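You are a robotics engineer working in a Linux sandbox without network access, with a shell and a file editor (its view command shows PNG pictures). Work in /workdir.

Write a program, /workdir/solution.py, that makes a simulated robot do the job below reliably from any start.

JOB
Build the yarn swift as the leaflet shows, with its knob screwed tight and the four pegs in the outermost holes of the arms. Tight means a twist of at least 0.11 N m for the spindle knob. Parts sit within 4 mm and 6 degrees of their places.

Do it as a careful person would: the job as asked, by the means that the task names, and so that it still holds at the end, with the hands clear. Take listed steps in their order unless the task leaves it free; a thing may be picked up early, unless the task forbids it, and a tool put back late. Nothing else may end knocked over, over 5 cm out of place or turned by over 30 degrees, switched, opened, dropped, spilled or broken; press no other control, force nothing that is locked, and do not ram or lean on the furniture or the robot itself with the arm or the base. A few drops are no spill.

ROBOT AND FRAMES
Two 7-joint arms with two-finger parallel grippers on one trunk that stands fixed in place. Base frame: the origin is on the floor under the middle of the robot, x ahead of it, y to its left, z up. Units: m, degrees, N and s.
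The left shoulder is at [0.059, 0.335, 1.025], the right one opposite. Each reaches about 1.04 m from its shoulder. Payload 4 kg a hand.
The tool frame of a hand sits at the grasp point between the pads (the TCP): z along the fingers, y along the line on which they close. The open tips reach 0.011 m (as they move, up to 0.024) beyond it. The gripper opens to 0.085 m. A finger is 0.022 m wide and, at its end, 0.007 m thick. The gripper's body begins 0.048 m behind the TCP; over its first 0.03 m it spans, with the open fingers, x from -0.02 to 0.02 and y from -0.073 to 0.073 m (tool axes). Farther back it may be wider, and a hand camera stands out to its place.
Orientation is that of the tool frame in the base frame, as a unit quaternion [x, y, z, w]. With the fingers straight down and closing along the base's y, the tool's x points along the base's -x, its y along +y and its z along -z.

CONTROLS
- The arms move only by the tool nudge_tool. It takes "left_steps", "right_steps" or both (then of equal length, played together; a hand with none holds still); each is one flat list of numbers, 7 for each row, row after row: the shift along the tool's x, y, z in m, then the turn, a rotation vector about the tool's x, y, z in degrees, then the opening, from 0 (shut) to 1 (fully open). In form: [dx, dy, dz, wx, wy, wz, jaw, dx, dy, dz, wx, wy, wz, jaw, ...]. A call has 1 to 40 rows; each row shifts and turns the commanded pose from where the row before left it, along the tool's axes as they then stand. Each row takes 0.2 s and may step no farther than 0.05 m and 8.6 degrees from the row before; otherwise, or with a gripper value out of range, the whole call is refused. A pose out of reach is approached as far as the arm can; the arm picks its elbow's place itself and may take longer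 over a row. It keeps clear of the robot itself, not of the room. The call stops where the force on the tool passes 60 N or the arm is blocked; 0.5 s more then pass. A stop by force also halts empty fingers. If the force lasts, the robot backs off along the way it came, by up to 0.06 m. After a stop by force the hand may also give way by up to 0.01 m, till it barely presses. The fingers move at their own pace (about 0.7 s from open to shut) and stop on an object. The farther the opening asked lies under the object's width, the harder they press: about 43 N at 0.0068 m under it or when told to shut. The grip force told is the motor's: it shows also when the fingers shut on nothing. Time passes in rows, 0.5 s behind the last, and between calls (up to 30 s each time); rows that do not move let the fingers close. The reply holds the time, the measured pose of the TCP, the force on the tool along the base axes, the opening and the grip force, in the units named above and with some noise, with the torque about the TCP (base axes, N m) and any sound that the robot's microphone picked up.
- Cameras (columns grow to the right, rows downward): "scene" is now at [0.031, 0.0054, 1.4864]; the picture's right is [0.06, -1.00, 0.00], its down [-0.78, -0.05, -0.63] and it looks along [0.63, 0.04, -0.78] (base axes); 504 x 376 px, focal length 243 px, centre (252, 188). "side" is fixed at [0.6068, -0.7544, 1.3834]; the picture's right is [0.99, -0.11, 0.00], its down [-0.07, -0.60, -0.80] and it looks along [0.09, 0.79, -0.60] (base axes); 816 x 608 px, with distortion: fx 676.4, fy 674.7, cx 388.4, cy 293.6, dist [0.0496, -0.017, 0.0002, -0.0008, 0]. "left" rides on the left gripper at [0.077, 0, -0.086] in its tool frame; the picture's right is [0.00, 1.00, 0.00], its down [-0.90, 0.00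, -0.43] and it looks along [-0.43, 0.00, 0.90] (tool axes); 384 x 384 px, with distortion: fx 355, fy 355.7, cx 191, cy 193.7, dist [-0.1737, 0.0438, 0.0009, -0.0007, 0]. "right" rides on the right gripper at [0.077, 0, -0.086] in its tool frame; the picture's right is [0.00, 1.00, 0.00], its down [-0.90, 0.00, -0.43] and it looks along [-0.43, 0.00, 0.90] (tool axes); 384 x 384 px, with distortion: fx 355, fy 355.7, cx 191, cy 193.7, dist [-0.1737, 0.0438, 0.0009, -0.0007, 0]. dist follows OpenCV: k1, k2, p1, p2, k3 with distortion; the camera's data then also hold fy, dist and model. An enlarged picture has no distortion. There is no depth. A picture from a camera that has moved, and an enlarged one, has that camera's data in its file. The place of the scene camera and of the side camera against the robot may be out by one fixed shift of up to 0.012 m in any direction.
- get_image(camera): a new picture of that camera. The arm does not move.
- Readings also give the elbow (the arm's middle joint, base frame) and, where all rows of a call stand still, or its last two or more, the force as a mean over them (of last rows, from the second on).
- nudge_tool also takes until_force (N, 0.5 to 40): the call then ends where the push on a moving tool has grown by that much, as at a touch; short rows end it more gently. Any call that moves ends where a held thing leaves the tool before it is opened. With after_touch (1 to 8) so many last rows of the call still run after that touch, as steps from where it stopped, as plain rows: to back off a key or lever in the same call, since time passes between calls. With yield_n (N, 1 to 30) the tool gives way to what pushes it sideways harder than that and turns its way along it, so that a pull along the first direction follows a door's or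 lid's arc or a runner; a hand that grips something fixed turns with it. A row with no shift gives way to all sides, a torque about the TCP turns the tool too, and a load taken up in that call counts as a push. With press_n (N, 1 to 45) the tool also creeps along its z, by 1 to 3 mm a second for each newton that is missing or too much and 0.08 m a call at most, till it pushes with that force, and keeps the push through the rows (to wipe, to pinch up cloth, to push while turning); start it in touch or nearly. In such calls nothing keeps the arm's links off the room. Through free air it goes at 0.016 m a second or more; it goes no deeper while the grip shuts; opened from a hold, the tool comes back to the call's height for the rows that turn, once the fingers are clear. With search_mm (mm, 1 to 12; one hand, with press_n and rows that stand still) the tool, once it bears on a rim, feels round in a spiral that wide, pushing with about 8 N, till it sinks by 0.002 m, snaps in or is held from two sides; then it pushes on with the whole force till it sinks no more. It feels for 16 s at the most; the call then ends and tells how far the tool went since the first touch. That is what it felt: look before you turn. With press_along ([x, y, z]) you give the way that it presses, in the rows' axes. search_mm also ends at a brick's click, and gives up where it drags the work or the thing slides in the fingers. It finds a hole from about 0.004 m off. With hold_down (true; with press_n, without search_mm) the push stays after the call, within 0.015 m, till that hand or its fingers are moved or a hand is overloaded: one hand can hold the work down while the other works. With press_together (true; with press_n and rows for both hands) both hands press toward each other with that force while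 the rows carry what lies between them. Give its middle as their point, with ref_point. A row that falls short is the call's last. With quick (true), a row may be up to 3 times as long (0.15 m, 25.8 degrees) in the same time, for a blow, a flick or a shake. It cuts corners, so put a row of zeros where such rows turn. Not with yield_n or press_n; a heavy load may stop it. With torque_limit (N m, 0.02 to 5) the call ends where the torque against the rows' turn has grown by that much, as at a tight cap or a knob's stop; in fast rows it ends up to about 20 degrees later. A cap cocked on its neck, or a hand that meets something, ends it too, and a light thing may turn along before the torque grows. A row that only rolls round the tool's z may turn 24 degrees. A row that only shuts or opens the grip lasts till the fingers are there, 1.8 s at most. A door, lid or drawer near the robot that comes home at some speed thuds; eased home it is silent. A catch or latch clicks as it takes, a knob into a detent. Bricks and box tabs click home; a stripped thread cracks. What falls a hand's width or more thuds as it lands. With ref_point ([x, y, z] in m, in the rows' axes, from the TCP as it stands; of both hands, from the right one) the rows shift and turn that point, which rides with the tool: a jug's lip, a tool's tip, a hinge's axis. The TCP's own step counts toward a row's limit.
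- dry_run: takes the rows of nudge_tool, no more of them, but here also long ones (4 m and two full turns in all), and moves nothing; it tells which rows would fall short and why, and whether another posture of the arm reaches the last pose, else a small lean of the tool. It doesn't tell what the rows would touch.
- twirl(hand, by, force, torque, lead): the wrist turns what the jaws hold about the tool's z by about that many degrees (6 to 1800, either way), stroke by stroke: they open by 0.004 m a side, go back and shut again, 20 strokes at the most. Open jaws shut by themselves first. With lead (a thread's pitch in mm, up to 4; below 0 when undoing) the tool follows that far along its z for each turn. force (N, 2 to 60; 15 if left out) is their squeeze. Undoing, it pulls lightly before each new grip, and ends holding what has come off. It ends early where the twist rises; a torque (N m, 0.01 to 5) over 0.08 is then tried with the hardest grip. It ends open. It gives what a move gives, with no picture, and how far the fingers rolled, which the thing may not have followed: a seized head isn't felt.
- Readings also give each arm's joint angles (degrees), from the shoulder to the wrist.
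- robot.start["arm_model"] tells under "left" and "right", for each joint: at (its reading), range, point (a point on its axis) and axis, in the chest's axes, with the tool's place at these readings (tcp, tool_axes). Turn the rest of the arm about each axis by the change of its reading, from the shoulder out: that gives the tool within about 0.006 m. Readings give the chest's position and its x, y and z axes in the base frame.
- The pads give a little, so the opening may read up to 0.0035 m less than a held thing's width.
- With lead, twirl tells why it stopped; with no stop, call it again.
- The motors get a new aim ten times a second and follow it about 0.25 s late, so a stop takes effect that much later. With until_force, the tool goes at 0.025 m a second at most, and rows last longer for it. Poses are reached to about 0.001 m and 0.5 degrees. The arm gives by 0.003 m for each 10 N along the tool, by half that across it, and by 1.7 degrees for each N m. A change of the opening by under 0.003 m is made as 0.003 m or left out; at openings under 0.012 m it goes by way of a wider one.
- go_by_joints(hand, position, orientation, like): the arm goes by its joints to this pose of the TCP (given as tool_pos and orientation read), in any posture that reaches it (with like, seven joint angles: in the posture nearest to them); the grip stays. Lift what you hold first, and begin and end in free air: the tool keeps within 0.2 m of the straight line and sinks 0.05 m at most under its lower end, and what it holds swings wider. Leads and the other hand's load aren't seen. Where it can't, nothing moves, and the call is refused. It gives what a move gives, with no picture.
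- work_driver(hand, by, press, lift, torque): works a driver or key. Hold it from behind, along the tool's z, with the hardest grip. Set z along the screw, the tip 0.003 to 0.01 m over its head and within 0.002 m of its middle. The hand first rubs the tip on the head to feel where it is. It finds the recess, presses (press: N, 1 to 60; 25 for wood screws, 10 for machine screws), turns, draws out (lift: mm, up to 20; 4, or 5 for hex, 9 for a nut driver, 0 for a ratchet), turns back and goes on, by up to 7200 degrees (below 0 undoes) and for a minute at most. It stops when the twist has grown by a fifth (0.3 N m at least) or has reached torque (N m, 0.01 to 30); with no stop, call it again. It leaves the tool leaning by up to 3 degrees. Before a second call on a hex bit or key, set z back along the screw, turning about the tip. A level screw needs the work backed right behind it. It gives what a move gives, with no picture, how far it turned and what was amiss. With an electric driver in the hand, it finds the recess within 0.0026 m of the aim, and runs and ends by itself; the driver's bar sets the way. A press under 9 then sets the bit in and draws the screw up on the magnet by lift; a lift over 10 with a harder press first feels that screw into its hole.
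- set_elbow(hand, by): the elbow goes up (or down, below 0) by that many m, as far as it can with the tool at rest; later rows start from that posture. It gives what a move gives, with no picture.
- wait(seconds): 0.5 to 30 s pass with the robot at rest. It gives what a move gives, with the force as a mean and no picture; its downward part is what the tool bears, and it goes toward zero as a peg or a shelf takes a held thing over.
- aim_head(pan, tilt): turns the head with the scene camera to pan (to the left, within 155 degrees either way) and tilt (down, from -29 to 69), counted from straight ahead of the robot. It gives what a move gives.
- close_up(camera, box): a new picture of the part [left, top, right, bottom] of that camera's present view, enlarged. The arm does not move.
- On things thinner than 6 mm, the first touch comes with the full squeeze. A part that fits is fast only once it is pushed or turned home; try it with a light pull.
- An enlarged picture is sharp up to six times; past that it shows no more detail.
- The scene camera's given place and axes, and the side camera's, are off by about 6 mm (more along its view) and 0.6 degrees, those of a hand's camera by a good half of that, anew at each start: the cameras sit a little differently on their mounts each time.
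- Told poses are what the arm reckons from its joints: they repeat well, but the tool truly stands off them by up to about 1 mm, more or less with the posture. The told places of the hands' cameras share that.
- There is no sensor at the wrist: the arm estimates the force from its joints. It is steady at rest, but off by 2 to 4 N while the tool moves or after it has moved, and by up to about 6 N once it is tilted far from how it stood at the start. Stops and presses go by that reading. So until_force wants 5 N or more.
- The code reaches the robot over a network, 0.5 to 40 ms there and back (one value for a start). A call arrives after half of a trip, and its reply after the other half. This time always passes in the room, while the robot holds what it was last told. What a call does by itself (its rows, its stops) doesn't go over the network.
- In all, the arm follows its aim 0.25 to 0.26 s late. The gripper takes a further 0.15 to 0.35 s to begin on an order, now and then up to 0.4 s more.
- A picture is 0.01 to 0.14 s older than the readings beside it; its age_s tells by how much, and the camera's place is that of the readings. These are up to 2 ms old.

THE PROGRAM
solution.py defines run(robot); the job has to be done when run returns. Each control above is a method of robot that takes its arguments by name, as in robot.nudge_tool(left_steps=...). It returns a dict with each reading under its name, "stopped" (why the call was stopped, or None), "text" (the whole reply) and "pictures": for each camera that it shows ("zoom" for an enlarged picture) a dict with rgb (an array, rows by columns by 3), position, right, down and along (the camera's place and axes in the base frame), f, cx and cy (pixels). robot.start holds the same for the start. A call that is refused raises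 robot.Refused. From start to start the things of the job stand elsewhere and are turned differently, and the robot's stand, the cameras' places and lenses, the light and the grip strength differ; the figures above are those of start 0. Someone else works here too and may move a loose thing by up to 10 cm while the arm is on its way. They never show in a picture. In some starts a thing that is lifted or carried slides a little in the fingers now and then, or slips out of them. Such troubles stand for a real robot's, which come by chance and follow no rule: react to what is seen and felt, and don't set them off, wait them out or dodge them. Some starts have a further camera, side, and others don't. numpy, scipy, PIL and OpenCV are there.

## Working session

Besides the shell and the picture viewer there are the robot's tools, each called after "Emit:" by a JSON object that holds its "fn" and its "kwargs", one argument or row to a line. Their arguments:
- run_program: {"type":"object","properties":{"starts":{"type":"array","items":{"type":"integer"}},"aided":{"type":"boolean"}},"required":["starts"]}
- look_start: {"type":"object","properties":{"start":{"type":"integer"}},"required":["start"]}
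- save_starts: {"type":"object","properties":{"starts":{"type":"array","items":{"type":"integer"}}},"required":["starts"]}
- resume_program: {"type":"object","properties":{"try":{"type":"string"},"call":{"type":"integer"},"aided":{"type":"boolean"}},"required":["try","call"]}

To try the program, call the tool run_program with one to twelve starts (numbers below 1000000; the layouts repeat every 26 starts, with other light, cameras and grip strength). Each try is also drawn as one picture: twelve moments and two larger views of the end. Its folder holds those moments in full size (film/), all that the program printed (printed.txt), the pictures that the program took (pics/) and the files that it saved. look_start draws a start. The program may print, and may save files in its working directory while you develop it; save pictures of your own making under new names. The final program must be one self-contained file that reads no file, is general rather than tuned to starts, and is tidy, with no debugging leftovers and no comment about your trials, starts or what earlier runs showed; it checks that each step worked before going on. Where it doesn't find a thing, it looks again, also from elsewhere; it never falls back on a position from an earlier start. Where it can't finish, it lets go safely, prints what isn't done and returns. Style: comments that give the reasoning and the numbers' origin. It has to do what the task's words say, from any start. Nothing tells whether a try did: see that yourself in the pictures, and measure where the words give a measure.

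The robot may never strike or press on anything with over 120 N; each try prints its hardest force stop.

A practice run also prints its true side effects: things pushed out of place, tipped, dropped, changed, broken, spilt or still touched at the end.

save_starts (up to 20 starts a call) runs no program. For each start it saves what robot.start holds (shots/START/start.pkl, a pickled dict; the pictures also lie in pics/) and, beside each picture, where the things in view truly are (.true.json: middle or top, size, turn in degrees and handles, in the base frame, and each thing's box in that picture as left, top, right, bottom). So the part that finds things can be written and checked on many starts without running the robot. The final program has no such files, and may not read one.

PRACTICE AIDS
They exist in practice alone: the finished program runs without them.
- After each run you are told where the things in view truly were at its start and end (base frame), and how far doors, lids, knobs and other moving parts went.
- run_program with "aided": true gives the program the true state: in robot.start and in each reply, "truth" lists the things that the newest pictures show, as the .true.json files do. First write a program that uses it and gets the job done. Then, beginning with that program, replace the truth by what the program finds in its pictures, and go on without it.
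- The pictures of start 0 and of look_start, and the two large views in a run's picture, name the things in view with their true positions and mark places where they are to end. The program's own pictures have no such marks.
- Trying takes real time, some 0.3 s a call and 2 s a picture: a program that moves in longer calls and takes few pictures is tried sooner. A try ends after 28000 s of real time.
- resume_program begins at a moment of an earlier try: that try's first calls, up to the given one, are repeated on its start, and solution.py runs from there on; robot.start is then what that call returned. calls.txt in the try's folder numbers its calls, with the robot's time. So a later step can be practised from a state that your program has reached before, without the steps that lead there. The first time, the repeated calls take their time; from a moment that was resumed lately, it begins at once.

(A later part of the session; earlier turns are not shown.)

```bash
cd /workdir && sed -n 1,300p src/d_job.py
```

```text
# ------------------------------------------------------------------------------------ table

MIDDLE = np.array([0.635, -0.03, TABLE])    # both hands reach this, the right one with upright fingers
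MAP, MAP_PITCH, MAP_SHAPE = Pose([0.4, -0.7, TABLE]), 0.005, (120, 280)


class Table:
    """What is known of the table: loose parts, built ones, the pegs' rack, and where it is bare."""

    def __init__(self):
        self.loose, self.built, self.fixtures = [], [], []
        self.bare = np.zeros(MAP_SHAPE[::-1], np.float32)

    def obstacles(self, but=None):
        parts = self.loose + self.built + self.fixtures
        return np.vstack([np.empty((0, 3))] + [part.points for part in parts if part is not but])

    def wanted(self, kind):
        return KIT[kind] - sum(part.kind is kind for part in self.built)

    def take_stock(self, view, enlarge):
        """Brings the list of loose parts up to date. Of each kind it keeps as many as are still to be
        built in, the most trusted ones; a part that is no longer where it was loses trust."""
        def piece_of(part, others):
            return any(view.overlaps(part, other) for other in others
                       if other.kind.colour == part.kind.colour)

        # The table's grain passes for light wood in places; parts of that colour are known anyway.
        wood = view.mask('table') + view.mask('light wood')
        self.bare = np.maximum(self.bare, view.from_above(wood, MAP, MAP_PITCH, MAP_SHAPE))
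        seen = []
        for choices in (((FOOT, 0), (CROSS, 180)), ((ARM, 0), (ARM, 180))):
            if any(self.wanted(kind) for kind, _ in choices):
                seen += find_bars(view, choices, enlarge)
        for kind in filter(self.wanted, (SPACER, WASHER, KNOB, PEG)):
            seen += find_rounds(view, kind)
        fresh = []
        for part in seen:
            if part.trust > 0.55 and not piece_of(part, self.built + fresh):
                fresh.append(part.levelled())
        old = [Part(part.kind, part.pose, part.trust * (0.4 if view.shows(part) else 1))
               for part in self.loose if not piece_of(part, fresh)]
        ranked = sorted(fresh + old, key=lambda part: -part.trust)
        self.loose = [part for kind in KIT
                      for part in [p for p in ranked if p.kind is kind][:self.wanted(kind)]]

    def note_rack(self):
        """The rack is known by the row of pegs that stands in it."""
        pegs = np.array(sorted(part.pose.p.tolist() for part in self.loose if part.kind is PEG))
        if len(pegs) > 1:
            middle = [*pegs.mean(0)[:2], TABLE + BOARD + RACK.half[2]]
            self.fixtures.append(Part(RACK, Pose(middle, turn(bearing(pegs[-1] - pegs[0]) * Z))))

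    def free_spots(self, footprint, radius, but=None):
        """The spots, from the middle outward, where a footprint lies on bare table with nothing within
        25 mm of it, and nothing tall within the radius. The part but is about to make room."""
        bare = cv2.morphologyEx(np.uint8(self.bare > 0.5), cv2.MORPH_CLOSE, np.ones((5, 5)))
        for column, row, _ in MAP.inner(but.points) / MAP_PITCH if but else ():
            cv2.circle(bare, (int(column), int(row)), 4, 1, -1)
        things = self.obstacles(but)
        nearest = cKDTree(things[:, :2])
        tall = things[things[:, 2] > TABLE + 0.05, :2]
        spots = MIDDLE + lattice([-0.09, -0.6, 0], [0.12, 0.6, 0], MAP_PITCH)
        for spot in spots[np.argsort(norm(spots - MIDDLE))]:
            column, row, _ = np.rint(MAP.inner(spot + footprint) / MAP_PITCH).astype(int).T
            if (bare[row.clip(0, MAP_SHAPE[1] - 1), column.clip(0, MAP_SHAPE[0] - 1)].all()
                    and nearest.query((spot + footprint)[:, :2])[0].min() > 0.025
                    and norm(tall - spot[:2]).min(initial=1) > radius):
                yield spot

    def move_swift(self, shift, angle=0.0, first=0):
        """Shifts the built parts, and turns them about the spindle from the given one upward."""
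        for part in self.built:
            part.pose = part.pose.shifted(shift)
        for part in self.built[first:]:
            part.pose = part.pose.turned(turn(angle * Z), self.built[0].pose.p)


# --------------------------------------------------------------------------------- handling

# How each kind may be gripped, the first entries preferred: the lean of the fingers, how far the
# part's middle is ahead of the TCP, and how far the fingertips stay over the part's underside.
# With a lean near 25 the camera looks straight down on the part's hole, and the spindle can rise
# in front of the gripper's body. Bars are held as near to their lap as the crossing bar allows,
# since 0.5 N m turns them between the pads. The knob is held upright, for the wrist to turn it.
GRIPS = {FOOT: ((25, 15, 33), (0.055,), (0.008,)),
         CROSS: ((22, 14), (0.043, 0.06), (0.004, 0.012)),
         ARM: ((22, 14), (0.04, 0.055), (0.003, 0.008)),
         SPACER: ((30, 22, 38), (0.006,), (0.012,)),
         WASHER: ((30, 20, 12), (0.005,), (-0.003, 0.001)),
         KNOB: ((0,), (0.0,), (0.008,)),
         PEG: ((22, 28, 34), (0.006,), (0.043,))}
# Grips that only serve to bring a part out into the open.
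MOVING_GRIPS = {FOOT: ((20, 5), (0.09, -0.06), (0.008,)),
                CROSS: ((20, 5), (0.0, -0.05, 0.1, -0.1), (0.004, 0.012)),
                ARM: ((20, 5), (0.0, -0.05, 0.11, -0.11, 0.145), (0.003, 0.008)),
                SPACER: ((10, 45, -10), (0.003,), (0.012, 0.018)),
                WASHER: ((0, 40), (0.0,), (0.001,)),
                KNOB: ((20, 30, 40), (0.004,), (0.008,)),
                PEG: ((10, 45), (0.003,), (0.043,))}
ELBOW_UP = (0, 20, 0, 100, 0, 35, 0)    # joint angles that leave room to both sides of the working pose


def grips(part, choices):
    """The tool poses at which a part may be gripped, each with its cost."""
    kind = part.kind
    if isinstance(kind, Bar):
        frame, azimuths = part.pose * Pose(0 * Z, turn(180 * part.flipped * X)), (0, 180)
    else:
        frame, azimuths = Pose(part.pose.p, between(Z, part.pose.R[:, 2])), range(-90, 91, 15)
    for (i, lean), (j, ahead), (k, toe) in itertools.product(*map(enumerate, choices)):
        height = toe - kind.half[2] - lowest(Pose(0 * Z, tool_axes(0, lean)), finger_boxes(kind.width))
        for azimuth in azimuths:
            yield (0.5 * i + 0.5 * j + 1.5 * k,
                   frame * Pose(height * Z - ahead * heading(azimuth), tool_axes(azimuth, lean)))


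def approach(hand, held, seat):
    """The easiest tool pose that puts a held part on its seat."""
    angles = (0, 180) if isinstance(held.kind, Bar) else range(0, 360, 15)
    return min((seat.turned(turn(angle * Z), seat.p) * held.pose.inverse() for angle in angles),
               key=hand.strain)


class Handler:
    """Finds loose parts, picks them up and puts them down."""

    def __init__(self, robot):
        self.hands = [Hand(robot, 'left'), Hand(robot, 'right')]
        self.table = Table()

    def get_ready(self):
        for hand in self.hands:
            hand.swing(Pose([0.62, hand.side * 0.3, TABLE + 0.26], tool_axes(0, 25)), ELBOW_UP)
        for hand in self.hands:
            for aside in (0, -0.15, 0.1):    # another background helps where the pads don't stand out
                hand.move(hand.home.shifted(aside * hand.side * Y))
                if hand.calibrate():
                    break
        self.survey(0.64, (0.38, 0.12, -0.1, -0.36))
        self.table.note_rack()

    def travel(self, hand, goal):
        """Up, across and down again, 15 mm clear of everything but no higher: a part that slips out
        should not fall far."""
        things = self.table.obstacles()
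        gripper = gripper_boxes(hand.opening)
        if hand.held:
            kind = hand.held.kind
            load = np.array([[-kind.half - kind.tenon * Z, kind.half]])
        for height in max(hand.aim.p[2], goal.p[2]) + np.arange(0, 0.2, 0.01):
            a, b = (Pose([*pose.p[:2], height], pose.R) for pose in (hand.aim, goal))
            count = int(norm(a.p - b.p) / 0.02 + norm(turn_vector(a.R.T @ b.R)) / 8) + 2
            if all(clearance(tool, gripper, things) > 0.015 and
                   (not hand.held or clearance(tool * hand.held.pose, load, things) > 0.015)
                   for tool in (blend(a, b, share) for share in np.linspace(0, 1, count))):
                break
        if not hand.exact:
            hand.move(a)
            hand.swing(a, hand.joints)
        hand.move(a, a, b, b, goal)    # a pause at each corner, as the arm follows 0.25 s late

    def make_way(self, hand):
        """Gets the other hand out of this one's way."""
        for other in self.hands:
            if other is not hand and norm(other.aim.p - other.home.p) > 0.01:
                self.travel(other, other.home)

    def overlook(self, spot):
        """Looks straight down on a spot from 0.4 m, which takes in 0.24 m all round."""
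        hand = self.hands[0] if spot[1] > 0 else self.hands[1]
        self.make_way(hand)
        self.travel(hand, Pose([np.clip(spot[0] - 0.034, 0.55, 0.68), spot[1], TABLE + 0.29], hand.home.R))
        hand.grip(WIDEST)
        return hand, hand.look()

    def survey(self, x, ys):
        for y in ys:
            hand, view = self.overlook([x, y])
            self.table.take_stock(view, hand.look)

    def locate(self, kind, flipped, choice):
        """A loose part of the given kind, freshly seen from above. Near ones come first, so that the
        hand, which leans back, has nothing behind it."""
        def known():
            parts = sorted((part for part in self.table.loose if part.kind is kind and part.trust > 0.5
                            and part.flipped == flipped), key=lambda part: part.pose.p[0])
            return parts and parts[choice % len(parts)]

        for x, ys in ((0, ()), (0.66, (0.36, 0.12, -0.1, -0.33)), (0.58, (-0.5, -0.22, 0.02, 0.25, 0.52))):
            self.survey(x, ys)
            if part := known():
                # A bar's notch shows best from a little to its side.
                side = part.pose.R[:, 1] * np.sign((MIDDLE - 0.1 * X - part.pose.p) @ part.pose.R[:, 1])
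                spot = part.pose.p + 0.09 * side * isinstance(kind, Bar)
                self.survey(spot[0], [spot[1]])
            if part := known():
                return part
        raise Trouble('it is nowhere to be seen')

    def plan(self, part, seat, choices, hands):
        """The best way to grip a part such that it can be put on its seat: hand, tool pose, opening."""
        kind, things = part.kind, self.table.obstacles(but=part)
        things = things[norm(things - part.pose.p) < 0.35]
        floor = min(part.points[:, 2].min(), TABLE + BOARD)
        options = []
        for (cost, tool), hand in itertools.product(grips(part, choices), hands):
            cost += hand.strain(tool)
            if cost == np.inf or lowest(tool, gripper_boxes(kind.width)) < floor + 0.0005:
                continue
            place = approach(hand, Part(kind, tool.inverse() * part.pose), seat)
            cost += hand.strain(place)
            for narrow, spare in enumerate((0.02, 0.013, 0.007)):
                room = clearance(tool, gripper_boxes(kind.width, kind.width + spare), things)
                if room > 0.001 and cost < np.inf:
                    crowding = 3 * max(1 - room / 0.008, 0)
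                    options.append((cost + crowding + 0.6 * narrow, hand, tool, place, kind.width + spare))
        for _, hand, tool, place, opening in sorted(options, key=lambda option: option[0])[:30]:
            if hand.can_reach(tool.shifted(0.08 * Z), tool, tool.shifted(0.08 * Z),
                              place.shifted(0.04 * Z), place):
                return hand, tool, opening
        return None

    def pick(self, part, seat, choices):
        """Grips a part and lifts it. Returns the hand, or None if no grip fits.

        Someone may move the part while the hand is on its way. So it is looked at from the side, from
        just above, and once more between the open fingers, and has to be found in the same place.
        """
        def look_again(*earlier, most=0.003):
            view = hand.look(part.points)
            again = refit([view], part)
            if again.trust < 0.5 or norm((again.pose.p - part.pose.p)[:2]) > most:
                raise Trouble('it is no longer where it was')
            part.pose = (refit([view, *earlier], again) if earlier else again).levelled().pose
            return view

        def above(by):
            """Straight over the grip, with the fingertips that far over the part."""
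            return tool.shifted((part.points[:, 2].max() + by - lowest(tool, finger_boxes(0.03))) * Z)

        if not (plan := self.plan(part, seat, choices, self.hands)):
            return None
        hand, tool, opening = plan
        self.make_way(hand)
        side = unit(tool.R[:, 1] * (X + Y))
        self.travel(hand, above(0.04).shifted(0.04 * side * np.sign((hand.shoulder - tool.p) @ side)))
        first = look_again(most=0.008)
        self.travel(hand, above(0.02))
        look_again(first)
        if not (plan := self.plan(part, seat, choices, [hand])):
            return None
        _, tool, opening = plan
        hand.grip(opening)
        self.travel(hand, above(0.02))
        if not hand.feel(tool):
            raise Trouble('the fingers met something on their way down')
        look_again()
        hand.grip(0)
        if abs(hand.opening - part.kind.width) > 0.003:
            raise Trouble('the fingers did not close on it')
        self.table.loose.remove(part)
        held = hand.pose.inverse() * part.pose
        hand.held = Part(part.kind, held.shifted(-held.p[1] * Y))    # the pads have centred it
        hand.rise(0.04)
        hand.check_hold()
        return hand

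    def put_down(self, hand, seat):
        """Sets the held part on the table and lets go."""
        self.travel(hand, approach(hand, hand.held, seat).shifted(0.03 * Z))
        hand.check_hold()
        tool = approach(hand, hand.held, seat)
        hand.move(tool.shifted(0.02 * Z))
        hand.feel(tool.shifted(-0.001 * Z), step=0.003)
        part = Part(hand.held.kind, hand.pose * hand.held.pose).levelled()
        hand.release()
        self.table.loose.append(part)
        hand.rise(0.05)
        return part

    def free_seat(self, part, hand):
        """A pose in the open, within a hand's reach, where a part can stand with room for the fingers."""
        kind = part.kind
        corner = (kind.half + [0.01 if isinstance(kind, Bar) else 0.03, 0.03, 0]) * (X + Y)
        for spot in self.table.free_spots(lattice(-corner, corner, 0.01), 0.09, but=part):
            if hand.strain(Pose(spot + 0.03 * Z, tool_axes(0, 0))) < 1:
                return Pose(spot + (kind.half[2] + kind.tenon) * Z, turn(180 * part.flipped * X))
        raise Trouble('there is no room on the table')

    def fetch(self, part, seat):
        """Picks up a part so that it can go on its seat, by way of a free spot if it has to."""
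        if hand := self.pick(part, seat, GRIPS[part.kind]):
            return hand
        aside = self.free_seat(part, self.hands[0] if part.pose.p[1] > 0 else self.hands[1])
        if not (hand := self.pick(part, aside, GRIPS[part.kind])
                or self.pick(part, aside, MOVING_GRIPS[part.kind])):
            raise Trouble('the fingers have no room to grip it')
```

```bash
cd /workdir && sed -n 300,560p src/d_job.py; cat dev/dbg.py; cat dev/build.sh; cat dev/x1.py
```

```text
            raise Trouble('the fingers have no room to grip it')
        if not (hand := self.pick(self.put_down(hand, aside), seat, GRIPS[part.kind])):
            raise Trouble('it cannot be brought to its place')
        return hand

    def recover(self):
        """After trouble, what a hand still holds goes to a free spot, and the hands go up."""
        for hand in self.hands:
            if hand.held:
                self.put_down(hand, self.free_seat(Part(hand.held.kind, hand.pose * hand.held.pose), hand))
            elif hand.jaw == 0:
                hand.grip(hand.opening + 0.012)
            if hand.aim.p[2] < TABLE + 0.2:
                hand.rise(TABLE + 0.2 - hand.aim.p[2])


# --------------------------------------------------------------------------------- building

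# What goes on the spindle, as the leaflet shows it: the kind, whether its notch looks down, its turn
# against the spindle foot, and the height of its middle over the foot's middle. The knob's is that
# at which its thread begins to take.
STACK = [(CROSS, True, 90, 0.0), (SPACER, False, 0, 0.027), (WASHER, False, 0, 0.045),
         (ARM, False, 45, 0.057), (ARM, True, 135, 0.057), (WASHER, False, 0, 0.069),
         (KNOB, False, 0, 0.091)]
KNOB_HOME = 0.084
TWIST = 0.2
LOWER_ARM = 4
OUTERMOST = 0.155


class Builder(Handler):
    """Puts the parts together."""

    def sight_target(self, hand, seat, target, point):
        """Holds the part level over its seat, and measures the target (the spindle's tip, or an arm by
        the hole at the given point) from two sides. Returns the target and the views of the hold."""
        kind = hand.held.kind
        over = Pose([*seat.p[:2], point[2] + kind.half[2] + kind.tenon + 0.018], seat.R)
        tool = approach(hand, hand.held, over)
        side = unit(tool.R[:, 1] * (X + Y))
        # A bar hides the target unless it is held aside, a turned part unless it is held back.
        back, aside = (0, 0.036) if isinstance(kind, Bar) else (0.035, 0.022)
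        views, holds = [], []
        for way in (1, -1):
            self.travel(hand, tool.shifted(way * aside * side - back * np.cross(Z, side)))
            views.append(hand.look(point, 0.012 if target.kind is Tip else 0.035))
            holds.append(hand.check_hold(*holds))
        found = fit_part(views, target, 0.003, [0.05, 0.5, 1], target.pose.R, point)
        if found.trust < 0.5:
            raise Trouble('the swift is no longer where it was')
        return found, holds

    def enter(self, hand, seat, mouth, arm=None):
        """Lowers the held part onto the spindle's tip, or into an arm's hole, at the point mouth. The
        hand can only stand on the millimetre grid: where the part catches, it tries the next point."""
        kind = hand.held.kind
        under = kind.half[2] + kind.tenon
        nose = 0 * Z if seat.R[2, 2] < 0 else -under * Z    # under a notch, the hole starts halfway
        for attempt in range(6):
            over = Pose(mouth + (under + 0.005) * Z, seat.R)
            if isinstance(kind, Bar):
                axes = approach(hand, hand.held, over).R
            else:
                axes = between((hand.pose * hand.held.pose).R[:, 2], Z) @ hand.pose.R
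            hand.move(Pose(over.p - axes @ hand.held.pose.p, axes))
            ideal = mouth - hand.pose.R @ hand.held.pose.outer(nose)
            grid = ideal.round(3) + lattice([-0.001, -0.001, 0], [0.001, 0.001, 0], 0.001)
            aim = Pose(grid[np.argsort(norm(grid - ideal))[attempt]], hand.aim.R)
            hand.move(Pose([*aim.p[:2], hand.aim.p[2]], aim.R))
            hand.feel(aim.shifted(-0.007 * Z), step=0.002)
            hand.check_hold()
            level = mouth[2]
            if arm:    # an arm gives way under a peg that misses, with no force to speak of
                rocked = fit_part([hand.look(mouth, 0.035)], arm, 0.0005, [0.05, 2, 0.5], arm.pose.R)
                level = rocked.pose.outer(arm.pose.inner(mouth))[2]
            if (hand.pose * hand.held.pose).outer(nose)[2] < level - 0.003:
                return
            hand.move(aim.shifted((under + nose[2] + 0.005) * Z))
        raise Trouble('it does not go in')

    def sink(self, hand, height):
        """Lowers the held part till its middle is at the given height. Half laps have only 0.3 mm of
        play, less than the arm's steps: they catch at the corners and again halfway down."""
        def left():
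            return (hand.pose * hand.held.pose).p[2] - height

        hand.feel(Pose([*hand.aim.p[:2], hand.pose.p[2] - left()], hand.aim.R), step=0.003)
        for _ in range(5):
            hand.check_hold()
            if left() < 0.0025:
                return
            if hand.held.kind is PEG:
                break
            hand.search()
        raise Trouble('it does not go down to its seat')

    def inspect(self, hand, part):
        """Measures a part of the swift from two sides, with the camera 0.19 m over the swift's top.
        A fit where the part's colour is missing gets no trust."""
        top = max(other.points[:, 2].max() for other in [part] + self.table.built[:1])
        axes = hand.aim.R
        place = [*part.pose.p[:2], top] - axes @ hand.mount.outer(0.19 * Z)
        views = []
        for way in (1, -1):
            self.travel(hand, Pose(place + way * 0.025 * axes[:, 1], axes))
            views.append(hand.look(part.points))
        found = refit(views, part)
        found.trust *= hand.look().coloured(found) > 0.4
        return found

    def install(self, kind, seat, put):
        """Fetches a part, has put(hand) take it to the pose that seat() gives, and checks it there."""
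        part = None
        for attempt in range(7):
            hand = None
            try:
                part = part or self.locate(kind, seat().R[2, 2] < 0, attempt // 2)
                hand = self.fetch(part, seat())
                put(hand)
            except Trouble as trouble:
                print(f'{kind.name}: {trouble}')
                self.recover()
                self.follow_swift()
            part = None
            if hand:    # even a part that slipped out may have found its place
                self.make_way(hand)
                self.table.fixtures.append(Part(kind, seat()))
                found = self.inspect(hand, self.table.fixtures[-1])
                self.table.fixtures.pop()
                if found.trust > 0.45 and norm(found.pose.p - seat().p) < 0.004 and found.tilt < 6:
                    self.table.loose = [other for other in self.table.loose
                                        if norm(other.pose.p - found.pose.p) > 0.01]
                    self.table.built.append(found.levelled())
                    print(f'{kind.name}: in place')
                    return hand
        raise Trouble(f'the {kind.name} could not be put in place')

    def follow_swift(self):
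        """Finds the swift anew from above, in case it has been pushed or its arms have spun."""
        built = self.table.built
        if not built:
            return
        _, view = self.overlook(built[0].pose.p)
        for index, bar in enumerate(built):
            if bar.kind in (FOOT, ARM) and not bar.flipped:
                heights = bar.pose.p[2] + np.array([-0.5, 1]) * bar.kind.half[2]
                for centre, yaw in patches(view, bar.kind.colour, heights, bar.kind.length,
                                           bar.kind.width, range(0, 180, 2)):
                    shift = (centre - bar.pose.p) * (X + Y)
                    if norm(shift) < (0.11 if bar.kind is FOOT else 0.015):
                        angle = wrap(yaw - bar.yaw, 90)
                        guess = bar.pose.turned(turn(angle * Z), bar.pose.p).shifted(shift)
                        found = refit([view], Part(bar.kind, guess))
                        self.table.move_swift((found.pose.p - bar.pose.p) * (X + Y) * (index == 0),
                                              wrap(found.yaw - bar.yaw, 90), index)
                        break

    def set_foot(self):
        """Moves the spindle foot to where the whole swift has room, lying across the robot's front."""
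        foot = self.locate(FOOT, False, 0)
        bar = lattice([-0.135, -0.025, 0], [0.135, 0.025, 0], 0.01)
        spots = self.table.free_spots(np.vstack([bar, bar[:, [1, 0, 2]]]), ARM.half[0] + 0.02, but=foot)
        if (spot := next(spots, None)) is None:
            raise Trouble('there is no room on the table')
        seat = Pose(spot + FOOT.half[2] * Z, turn(90 * Z))
        self.install(FOOT, lambda: seat, lambda hand: self.put_down(hand, seat))

    def stack(self, kind, flipped, angle, height):
        """Puts one part on the spindle."""
        foot, last = self.table.built[0], self.table.built[-1]

        def seat():
            # A bar with its notch down has to lie square to the bar before it, however that one lies.
            yaw = last.yaw + 90 if flipped else foot.yaw + angle
            return Pose(foot.pose.p + height * Z, turn(yaw * Z) @ turn(180 * flipped * X))

        def put(hand):
            expected = foot.pose.p + SPINDLE * Z
            tip, views = self.sight_target(hand, seat(), Part(Tip, Pose(expected)), expected)
            self.table.move_swift(tip.pose.p - expected)
            if flipped:
                self.table.move_swift(0 * Z, wrap(refit(views, last, 0.001).yaw - last.yaw, 180), -1)
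            self.enter(hand, seat(), tip.pose.p)
            if kind is KNOB:    # a turn and a half keep it on the thread
                hand.twirl(by=540, force=15, torque=TWIST, lead=1.25)
                hand.grip(KNOB.width + 0.016)
            else:    # the fingertips stand out 3 mm under a washer, so that slides the last of the way
                self.sink(hand, seat().p[2] + (0.004 if kind is WASHER else 0.0005))
                hand.release()
            hand.rise(0.05)

        return self.install(kind, seat, put)

    def tighten(self, hand):
        """Turns the knob down its 1.25 mm thread, some five turns more, until it is tight."""
        foot, knob = self.table.built[0], self.table.built[-1]
        for _ in range(3):
            _, tool = min(grips(knob, GRIPS[KNOB]), key=lambda grip: hand.strain(grip[1]))
            self.travel(hand, tool.shifted(0.035 * Z))
            tight = False
            if hand.feel(tool):
                for _ in range(3):
                    hand.twirl(by=1080, force=15, torque=TWIST, lead=1.25)
                    if hand.stopped:
                        tight = 'torque asked for' in hand.stopped
                        break
            hand.grip(KNOB.width + 0.016)
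            hand.rise(0.05)
            knob.pose = knob.pose.shifted((foot.pose.p[2] + KNOB_HOME - knob.pose.p[2]) * Z * tight)
            knob.pose = self.inspect(hand, knob).levelled().pose
            if tight and abs(knob.pose.p[2] - foot.pose.p[2] - KNOB_HOME) < 0.003:
                print('knob: tight')
                return
        raise Trouble('the knob did not get tight')

    def set_peg(self, arm, end):
        """Puts a peg into the outermost hole at one end of an arm."""
        def mouth():
            return arm.pose.outer(end * OUTERMOST * X) + ARM.half[2] * Z

        def put(hand):
            found, _ = self.sight_target(hand, Pose(mouth()), arm, mouth())
            hole = found.pose.outer(arm.pose.inner(mouth()))
            spun = bearing(hole - arm.pose.p) - bearing(mouth() - arm.pose.p)
            self.table.move_swift(0 * Z, wrap(spun, 360), LOWER_ARM)
            self.enter(hand, Pose(hole), hole, found)
            self.sink(hand, hole[2] + PEG.half[2] + 0.001)
            hand.release()
            hand.rise(0.05)

        self.install(PEG, lambda: Pose(mouth() + PEG.half[2] * Z), put)

    def build(self):
        self.get_ready()
        self.set_foot()
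        for layer in STACK:
            hand = self.stack(*layer)
        self.tighten(hand)
        self.follow_swift()
        for arm in self.table.built[LOWER_ARM:LOWER_ARM + 2]:
            far = np.sign(arm.pose.R[0, 0])
            self.set_peg(arm, far)
            self.set_peg(arm, -far)
        for hand in self.hands:
            self.travel(hand, hand.home)


def run(robot):
    Builder(robot).build()


# ---- development only
import pickle as _pk, time as _time, traceback as _tb, os as _os
np.set_printoptions(precision=2,suppress=True,linewidth=170)
REPLAY=None; UPTO=0; STOP_AT_TROUBLE=False
class Logger:
    def __init__(s,robot,old=None,upto=0):
        s.robot=robot; s.Refused=getattr(robot,'Refused',ValueError); s.old=old; s.upto=upto
        s.start=old[0][2] if old else robot.start; s.log=[('start',{},s.start)]; s.truth=[]; s.clock=0; s.last=s.start
    def __getattr__(s,name):
        def call(**kw):
            n=len(s.log)
            if s.old and n<=s.upto:
                if n>=len(s.old): raise SystemExit('log ended')
                if s.old[n][0]!=name:
                    if name=='dry_run': return {'text':'every row is in reach'}
                    while s.old[n][0]=='dry_run': s.log.append(s.old[n]); n+=1
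                    if s.old[n][0]!=name: raise SystemExit(f'replay differs at {n}: {name} for {s.old[n][0]}')
                packed=s.old[n][2]; r=dict(packed)
                if r.get('pictures'): r['pictures']={k:dict(v,rgb=cv2.imdecode(v['rgb'],1)) for k,v in r['pictures'].items()}
            else:
                r=getattr(s.robot,name)(**kw); packed=dict(r)
                if r.get('pictures'): packed['pictures']={k:dict(v,rgb=cv2.imencode('.png',v['rgb'])[1]) for k,v in r['pictures'].items()}
            s.log.append((name,kw,packed)); s.clock=r.get('clock',s.clock)
            if 'left_force' in r: s.last=r
            if r.get('pictures') and 'truth' in r: t=r['truth']; s.truth=t['things'] if isinstance(t,dict) else t
            if r.get('stopped'): say('   stop:',r['stopped'][:70])
            if name=='dry_run' and 'every row' not in r['text']: say('   dry:',r['text'][:110])
            for k in r:
                if 'sound' in k or 'heard' in k: say('   SOUND',r[k])
            return r
        return call
LG=None; DETAIL=[]
def say(*a):
    t=' '.join(str(x) for x in a); DETAIL.append(f'[{len(LG.log)-1} {LG.clock:.0f}s] {t}')
    if ECHO: _print(DETAIL[-1])
ECHO=False; _print=print
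def print(*a):
    say('##',*a)
    if not ECHO and ': in place' not in a[0] and ': tight' not in a[0]: _print(f'[{len(LG.log)-1}]',*a)
_NAMES={FOOT:'spindle foot',CROSS:'cross foot',ARM:'swift arm',SPACER:'spindle spacer',WASHER:'nylon washer',KNOB:'spindle knob',PEG:'yarn peg',Tip:'spindle foot'}
def versus(part,pose=None):
    pose=pose or part.pose; k=part.kind; ts=[t for t in LG.truth if t['name']==_NAMES[k]]; o=f"{getattr(k,'name','tip')} {np.round(pose.p*1000,1)} tilt {Part(k,pose).tilt:.1f} q {part.trust:.2f}"
    if isinstance(k,Bar): o+=f' yaw {Part(k,pose).yaw:.1f}'
    if ts:
        off=Z*{FOOT:-.037,PEG:.008,Tip:.049}.get(k,0); t=min(ts,key=lambda t:norm(t['centre']+off-pose.p))
        o+=f" | err {np.round((pose.p-t['centre']-off)*1000,1)} tilt {t['tilt']}"+(f" yaw {t['yaw']}" if isinstance(k,Bar) else '')
    return o
def after(cls,name,fn):
    f=getattr(cls,name)
    def g(*a,**k):
        r=f(*a,**k); fn(r,*a,**k); return r
    setattr(cls,name,g)
after(Hand,'check_hold',lambda r,h,*e:say('  hold',versus(h.held,h.pose*h.held.pose),'in hand',h.held.pose.p*1000))
after(Hand,'feel',lambda r,h,g,**k:say('  feel',r,(h.pose.p-g.p.round(3))*1000,'F',LG.last[h.name+'_force']))
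after(Hand,'calibrate',lambda r,h:say('  mount',r,(h.mount.p-CAMERA.p)*1000))
after(Hand,'twirl',lambda r,h,**k:say('  twirl',LG.last.get('fingers rolled'),h.pose.p*1000,h.opening))
after(Builder,'inspect',lambda r,*a:say('  inspect',versus(r)))
after(Builder,'sight_target',lambda r,*a:say('  target',versus(r[0])))
after(Builder,'plan',lambda r,b,p,*a:say('  plan',versus(p),r and (r[0].name,round(float(bearing(np.cross(Z,r[1].R[:,1])))),round(float(np.degrees(np.arcsin(r[1].R[2,0])))),round(r[2],3))))
after(Builder,'free_seat',lambda r,*a,**k:say('  free seat',r.p*1000))
after(Hand,'search',lambda r,h:say('  search',LG.last.get('the '+h.name+' tool went since the first touch')))
after(Builder,'follow_swift',lambda r,b:say('  swift',*[versus(p) for p in b.table.built if p.kind in(FOOT,ARM) and not p.flipped]))
after(Table,'take_stock',lambda r,b,*s:say('  stock',' '.join(f"{p.kind.name[:3]}{'v'*int(p.flipped)}{p.pose.p[0]*1000:.0f},{p.pose.p[1]*1000:.0f}"+(f"({p.trust:.2f})" if p.trust<.75 else '') for p in b.loose)))
_run=run
def run(robot):
    global LG
    LG=Logger(robot,_pk.load(open(REPLAY,'rb')) if REPLAY else None,UPTO)
    try: _run(LG)
    except Exception: _print(_tb.format_exc()[-400:])
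    finally:
        if robot is not None:
            _pk.dump(LG.log,open('log.pkl','wb')); open('detail.txt','w').write('\n'.join(DETAIL)+'\n')
        _print('calls',len(LG.log),'clock',LG.clock,'cpu %.0f'%_time.process_time())
#!/bin/bash
cd /workdir; cat src/[a-z]_*.py > dev/sol.py
if [ -n "$1" ]; then cat dev/sol.py "$@" > solution.py; else cp dev/sol.py solution.py; fi

REPLAY='/workdir/runs/015_start0/log.pkl'; UPTO=304
after(Builder,'locate',lambda r,*a: len(LG.log)>=UPTO and GRIPS.update({ARM:((22,14,30),(0.04,0.06),(0.003,0.008))}))
def T(names=('swift arm',)):
    LG.close_up(camera='side',box=[270,300,400,430])
    return [(t['centre'],t['yaw'],t['tilt']) for t in LG.truth if t['name'] in names]
_sink=Builder.sink
def sink(self,hand,height):
    if len(LG.log)<=UPTO: return _sink(self,hand,height)
    _print('at call',len(LG.log)-1)
    rng=np.random.default_rng(1); w=hand.pose*hand.held.pose; centre=w.p.copy(); R0=turn(Part(ARM,w).yaw*Z)@turn(180*X)
    def at(z,d=(0,0),yaw=0):
        return Pose([centre[0]+(d[0]+off[0])/1000,centre[1]+(d[1]+off[1])/1000,z],turn((yaw+off[2])*Z)@R0)*hand.held.pose.inverse()
    def lag(): return (hand.pose.p[2]-hand.aim.p[2])*1000
    def circle_(c,k): hand.move(*[at(c-.003,1.3*w[:2]) for w in spokes(12)],at(c-.003))
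    def taps(c,k):
        d=rng.uniform(-.9,.9,2); y=rng.uniform(-.7,.7); hand.move(at(c+.002),at(c+.002,d,y),at(c+.002,d,y),at(c-.003,d,y),step=.003)
    def bob(c,k): hand.move(*[at(c-dz,1.3*w[:2]) for w in spokes(8) for dz in(.001,.003)],at(c-.003))
    def search(c,k):
        a=hand.aim; r=LG.nudge_tool(left_steps=[0.]*14,press_n=4,search_mm=2,press_along=[float(v) for v in -hand.pose.R[2]]); hand.read(r); hand.exact=False
        if k==0 and trial<2: _print('  ',[l for l in r['text'].split('\n') if not l.startswith(('left_','right_','chest','head','clock'))],(hand.pose*hand.held.pose).p*1000)
        hand.move(at(c-.003))
    for name,fn,most in(('circle',circle_,4),('taps',taps,8),('bob',bob,4),('search',search,2)):
        out=[]
        for trial in range(6):
            off=[*rng.uniform(-.7,.7,2),rng.uniform(-.7,.7)]; hand.move(at(.831)); res=''
            for catch in(0.827,0.818):
                hand.move(at(catch-.003),step=0.002); k=0
                while lag()>1.0 and k<most: fn(catch,k); k+=1
                res+=str(k) if lag()<=1.0 else 'X'
                if lag()>1.0: break
            else: hand.move(at(0.812),step=0.003); res+='' if lag()<1 else '!'
            z=(hand.aim*hand.held.pose).p[2]; off=[*rng.uniform(-.8,.8,2),0]; hand.move(at(z),at(.831),step=0.004)
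            before=hand.held.pose.R; hand.check_hold(); out.append(res+'/%.0f'%norm(turn_vector(hand.held.pose.R@before.T)))
        _print(name,out,T())
    raise SystemExit
Builder.sink=sink
```

```bash
cd /workdir && ls runs/020_start9 && awk -F'[][ ]' '$2>=255 && $2<=330' runs/020_start9/detail.txt | cut -c1-200 | head -70
```

```text
calls.txt
detail.txt
film
film.png
log.pkl
pics
printed.txt
solution.py
[255 368s]   hold arm [609.6   0.3 864.2] tilt 0.2 q 0.87 yaw 42.7 | err [-0.4 -0.7  0.2] tilt 180 yaw 43.0 in hand [29.42 -0.03 34.81]
[255 368s]   target tip [632.4 -25.7 838.3] tilt 0.1 q 0.75 | err [-0.6 -0.7  0.3] tilt 0
[258 374s]   feel True [-0.1  0.1 -0.1] F [-0.6, -1.9, -1.0]
[259 374s]   hold arm [632.5 -25.5 831.6] tilt 0.2 q 0.90 yaw 42.7 | err [-0.5 -0.5  0.6] tilt 180 yaw 43.0 in hand [29.44 -0.02 34.83]
[260 375s]    stop: stopped in row 5 (left hand): the force on the tool changed by as much
[260 375s]   feel False [ 0.4 -0.8 16.7] F [-0.1, -1.1, -0.1]
[261 375s]   hold arm [633.2 -26.7 826.6] tilt 0.7 q 0.87 yaw 42.6 | err [0.2 0.3 0.6] tilt 179 yaw 43.0 in hand [29.3  -0.01 34.81]
[262 381s]    stop: stopped in row 2 (left hand): it sank and bears again, or is held from
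[262 381s]   search [-0.0019, 0.0006, -0.0092]
[263 381s]   hold arm [631.5 -26.  808.8] tilt 0.9 q 0.76 yaw 42.1 | err [-0.5 -0.  -0.2] tilt 0 yaw -48.0 in hand [29.36 -0.   34.86]
[272 390s]   inspect arm [631.6 -26.  809.3] tilt 0.0 q 0.83 yaw -138.0 | err [-0.4  0.   0.3] tilt 0 yaw -48.0
[272 390s] ## arm: in place
[276 399s]   stock was790,-380(0.57) kno671,-386 peg672,-306 peg614,-305 peg729,-305(0.39) peg787,-305(0.38)
[277 399s]   plan washer [ 790.1 -380.1  756.4] tilt 0.0 q 0.57 | err [ 0.1 -1.1 -3.6] tilt 52 ('right', 15, 30, 0.052)
[279 403s] ## washer: it is no longer where it was
[283 410s]   swift spindle foot [633.5 -26.2 752.3] tilt 0.0 q 0.89 yaw 90.3 | err [ 0.5 -0.2  0.3] tilt 0 yaw -90.0 arm [632.1 -24.9 810.1] tilt 0.0 q 0.89 yaw 132.3 | err [0.1 1.1 1.1] tilt 0 yaw -4
[286 415s]   stock was790,-380(0.57) kno671,-386 peg672,-306 peg615,-305 peg729,-305(0.16) peg787,-305(0.15)
[287 415s]   plan washer [ 790.3 -380.4  756. ] tilt 0.0 q 0.57 | err [ 0.3 -1.4 -4. ] tilt 52 ('right', 15, 30, 0.052)
[289 419s] ## washer: it is no longer where it was
[293 426s]   swift spindle foot [633.4 -25.9 752.3] tilt 0.0 q 0.89 yaw 90.4 | err [0.4 0.1 0.3] tilt 0 yaw -90.0 arm [632.  -24.7 810.1] tilt 0.0 q 0.89 yaw 132.3 | err [-0.   1.3  1.1] tilt 0 yaw -4
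[296 432s]   stock was790,-380(0.23) kno672,-386 peg672,-305 peg614,-305 peg729,-305(0.06) peg787,-305(0.06)
[300 438s]   stock was790,-380(0.23) kno672,-386 peg672,-305 peg614,-305 peg729,-305(0.06) peg787,-305(0.06)
[303 442s]   stock was790,-380(0.23) kno672,-386 peg672,-305 peg614,-305 peg729,-305(0.06) peg787,-305(0.06)
[307 450s]   stock was790,-380(0.23) kno672,-386 peg672,-305 peg614,-305 peg729,-305(0.06) peg787,-305(0.06)
[310 454s]   stock was791,-381 kno673,-387 peg673,-306 peg616,-306 peg729,-305(0.02) peg787,-305(0.02)
[313 458s]   stock was791,-380(0.57) kno671,-386 peg672,-305 peg614,-305 peg729,-305(0.01) peg787,-305(0.01)
[314 458s]   plan washer [ 790.6 -380.2  755.5] tilt 0.0 q 0.57 | err [ 0.6 -1.2 -4.5] tilt 52 ('right', 15, 30, 0.052)
[316 462s] ## washer: it is no longer where it was
[320 469s]   swift spindle foot [633.  -26.1 752.3] tilt 0.0 q 0.89 yaw 90.2 | err [-0.  -0.1  0.3] tilt 0 yaw -90.0 arm [631.6 -24.8 810.1] tilt 0.0 q 0.89 yaw 132.3 | err [-0.4  1.2  1.1] tilt 0 yaw
[323 474s]   stock was790,-380(0.59) kno671,-386 peg672,-306 peg615,-306 peg729,-305(0.00) peg787,-305(0.00)
[324 474s]   plan washer [ 790.3 -380.1  756.9] tilt 0.0 q 0.59 | err [ 0.3 -1.1 -3.1] tilt 52 ('right', 15, 30, 0.052)
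[326 478s] ## washer: it is no longer where it was
[330 485s]   swift spindle foot [633.3 -25.9 752.3] tilt 0.0 q 0.89 yaw 90.3 | err [0.3 0.1 0.3] tilt 0 yaw -90.0 arm [631.9 -24.7 810.1] tilt 0.0 q 0.89 yaw 132.3 | err [-0.1  1.3  1.1] tilt 0 yaw -4
```

View /workdir/runs/020_start9/film.png

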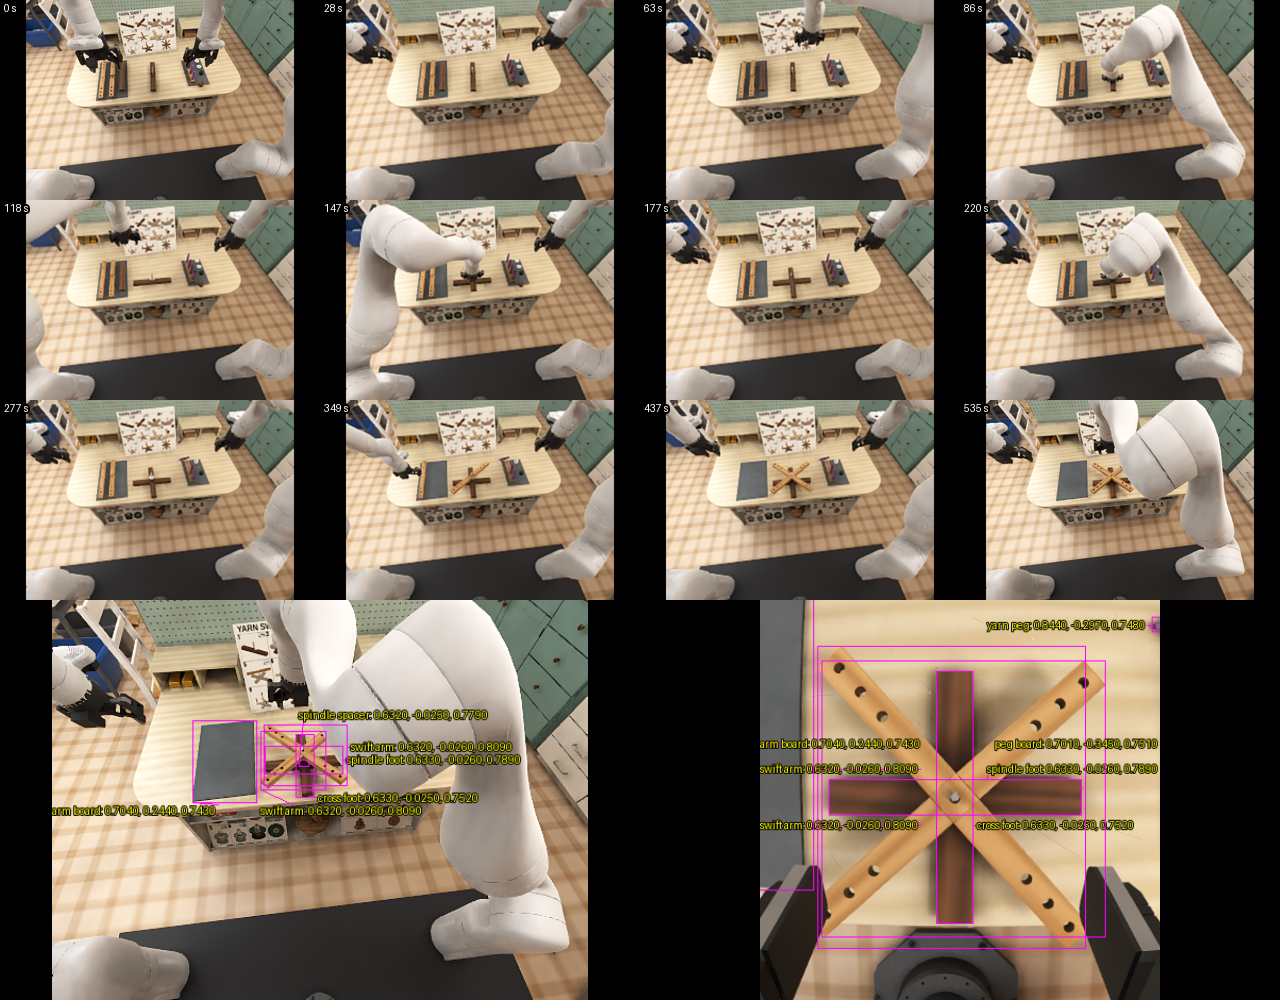

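```bash
cd /workdir && awk -F'[][ ]' '$2<=225' runs/020_start9/detail.txt | grep -v "hold\|feel True" | cut -c1-230 | head -70; cat runs/020_start9/printed.txt | tail -20
```

```text
[8 22s]   mount True [-3.99 -2.95 -1.79]
[14 28s]   mount True [-0.66  1.55  2.59]
[20 31s]   stock spi705,164 armv702,310 arm704,244
[27 40s]   stock spi686,-39 crov706,177 arm703,245 arm701,317(0.58)
[32 52s]   stock spi687,-37 crov706,177 arm703,245 arm701,317(0.58)
[35 58s]   stock spi687,-37 crov706,177 arm703,245 arm701,317(0.58) spa568,-357 was735,-386 was795,-386 kno672,-386 peg786,-306 peg672,-305 peg615,-306 peg730,-306
[40 63s]   stock spi687,-37 crov706,177 arm703,245 arm701,317(0.58) spa568,-357 was735,-386 was795,-386 kno672,-386 peg729,-306 peg786,-305 peg614,-307 peg672,-306
[45 68s]   stock spi687,-37 crov706,177 arm703,245 arm701,317(0.58) spa568,-357 was735,-386 was795,-386 kno672,-386 peg730,-306 peg672,-306 peg786,-305 peg615,-307
[46 68s]   plan spindle foot [687.2 -36.8 749.1] tilt 0.0 q 0.88 yaw 176.3 | err [ 0.2  1.2 -2.9] tilt 0 yaw 176.0 ('right', -4, 25, 0.056)
[51 76s]   plan spindle foot [687.  -37.8 751.6] tilt 0.0 q 0.88 yaw 176.3 | err [-0.   0.2 -0.4] tilt 0 yaw 176.0 ('right', -4, 25, 0.056)
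[69 104s]   inspect spindle foot [635.2 -30.  752. ] tilt 0.0 q 0.89 yaw 90.1 | err [ 1.2 -1.   0. ] tilt 0 yaw -90.0
[69 104s] ## spindle foot: in place
[77 114s]   stock crov706,178 arm704,245 arm731,319 spa568,-357 was735,-386 was795,-386 kno672,-386 peg730,-306 peg672,-306 peg786,-305 peg615,-307
[78 114s]   plan cross foot [705.6 178.1 751.1] tilt 0.0 q 0.82 yaw 1.7 | err [-0.4  2.1 -6.9] tilt 0 yaw 2.0 ('left', 2, 22, 0.056)
[83 124s]   plan cross foot [705.7 176.1 758.5] tilt 0.0 q 0.82 yaw 1.8 | err [-0.3  0.1  0.5] tilt 0 yaw 2.0 ('left', 2, 22, 0.056)
[96 140s]   target tip [633.9 -29.3 838.8] tilt 0.0 q 0.96 | err [-0.1 -0.3  0.8] tilt 0
[101 147s]    stop: stopped in row 6 (left hand): the force on the tool changed by as much
[101 147s]   feel False [ 0.5  0.  68.6] F [-1.1, 1.5, -2.8]
[103 157s]    stop: stopped in row 2 (left hand): it sank and bears again, or is held from
[103 157s]   search [-0.0015, -0.0012, -0.0114]
[105 163s]    stop: stopped in row 2 (left hand): it sank and bears again, or is held from
[105 163s]   search [-0.0001, 0.0027, -0.0103]
[115 172s]   inspect cross foot [632.6 -26.9 751.8] tilt 0.0 q 0.84 yaw -179.6 | err [-0.4  0.1 -0.2] tilt 0 yaw 0.0
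[115 172s] ## cross foot: in place
[119 180s]   stock arm704,245 arm731,319 spa563,-357 was795,-386 was735,-386 kno673,-386 peg615,-305 peg730,-306 peg673,-305 peg786,-305
[120 180s]   plan spacer [ 562.5 -356.6  752.6] tilt 0.0 q 1.00 | err [-5.5 -0.6 -7.4] tilt 18 ('right', 0, 30, 0.054)
[125 187s]   plan spacer [ 568.5 -356.8  760.2] tilt 18.5 q 1.00 | err [ 0.5 -0.8  0.2] tilt 18 ('right', 0, 48, 0.054)
[138 203s]   target tip [634.  -26.9 838.3] tilt 0.1 q 0.92 | err [1.  0.1 0.3] tilt 0
[143 210s]    stop: stopped in row 5 (right hand): the force on the tool changed by as muc
[143 210s]   feel False [ 1.8  0.5 60.8] F [-1.1, 0.1, 2.0]
[145 219s]    stop: stopped in row 2 (right hand): it sank and bears again, or is held fro
[145 219s]   search [-0.0009, -0.0003, -0.0606]
[155 228s]   inspect spacer [634.7 -26.6 779.5] tilt 1.0 q 0.63 | err [ 0.7 -0.6  0.5] tilt 0
[155 228s] ## spacer: in place
[158 235s]   stock arm704,245 arm731,319 was735,-386 was795,-386 kno671,-385 peg729,-305 peg672,-305 peg787,-305 peg614,-305
[159 235s]   plan washer [ 735.2 -385.9  759.2] tilt 0.0 q 1.00 | err [ 0.2 -0.9  2.2] tilt 0 ('right', 15, 30, 0.052)
[160 239s]    SOUND thud
[164 241s]   plan washer [ 735.2 -387.4  758. ] tilt 0.0 q 1.00 | err [ 0.2 -1.4  1. ] tilt 0 ('right', 15, 30, 0.052)
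[177 257s]   target tip [634.3 -26.7 837.7] tilt 0.0 q 0.92 | err [ 0.3 -0.7 -0.3] tilt 0
[190 272s]   inspect washer [634.3 -26.4 797.7] tilt 0.8 q 0.75 | err [ 0.3 -0.4  0.7] tilt 0
[190 272s] ## washer: in place
[196 282s]   stock arm703,244 armv701,311 was795,-386 kno671,-385 peg729,-305 peg672,-305 peg787,-305 peg614,-305
[197 282s]   plan arm [703.4 244.5 755.4] tilt 0.0 q 0.94 yaw 1.7 | err [-0.6  0.5  0.4] tilt 0 yaw 2.0 ('left', 2, 22, 0.05)
[202 289s]   plan arm [704.  244.4 755.5] tilt 0.0 q 0.94 yaw 1.8 | err [0.  0.4 0.5] tilt 0 yaw 2.0 ('left', 2, 22, 0.05)
[215 305s]   target tip [633.4 -26.4 837.9] tilt 0.3 q 0.91 | err [-0.6 -0.4 -0.1] tilt 0
[220 311s]    stop: stopped in row 6 (left hand): the force on the tool changed by as much
[220 311s]   feel False [ 1.3 -0.1 24.2] F [-2.1, 0.6, 0.1]
[222 331s]   search [-0.0011, 0.0025, 0.0]
[279] washer: it is no longer where it was
[289] washer: it is no longer where it was
[316] washer: it is no longer where it was
[326] washer: it is no longer where it was
[336] washer: it is no longer where it was
[346] washer: it is no longer where it was
[356] washer: it is no longer where it was
ot).build()
    ~~~~~~~~~~~~~~~~~~~~^^
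  File "solution.py", line 1300, in build
    hand = self.stack(*layer)
  File "solution.py", line 1255, in stack
    return self.install(kind, seat, put)
           ~~~~~~~~~~~~^^^^^^^^^^^^^^^^^
  File "solution.py", line 1199, in install
    raise Trouble(f'the {kind.name} could not be put in place')
<run_path>.Trouble: the washer could not be put in place

calls 361 clock 535.2 cpu 45
```

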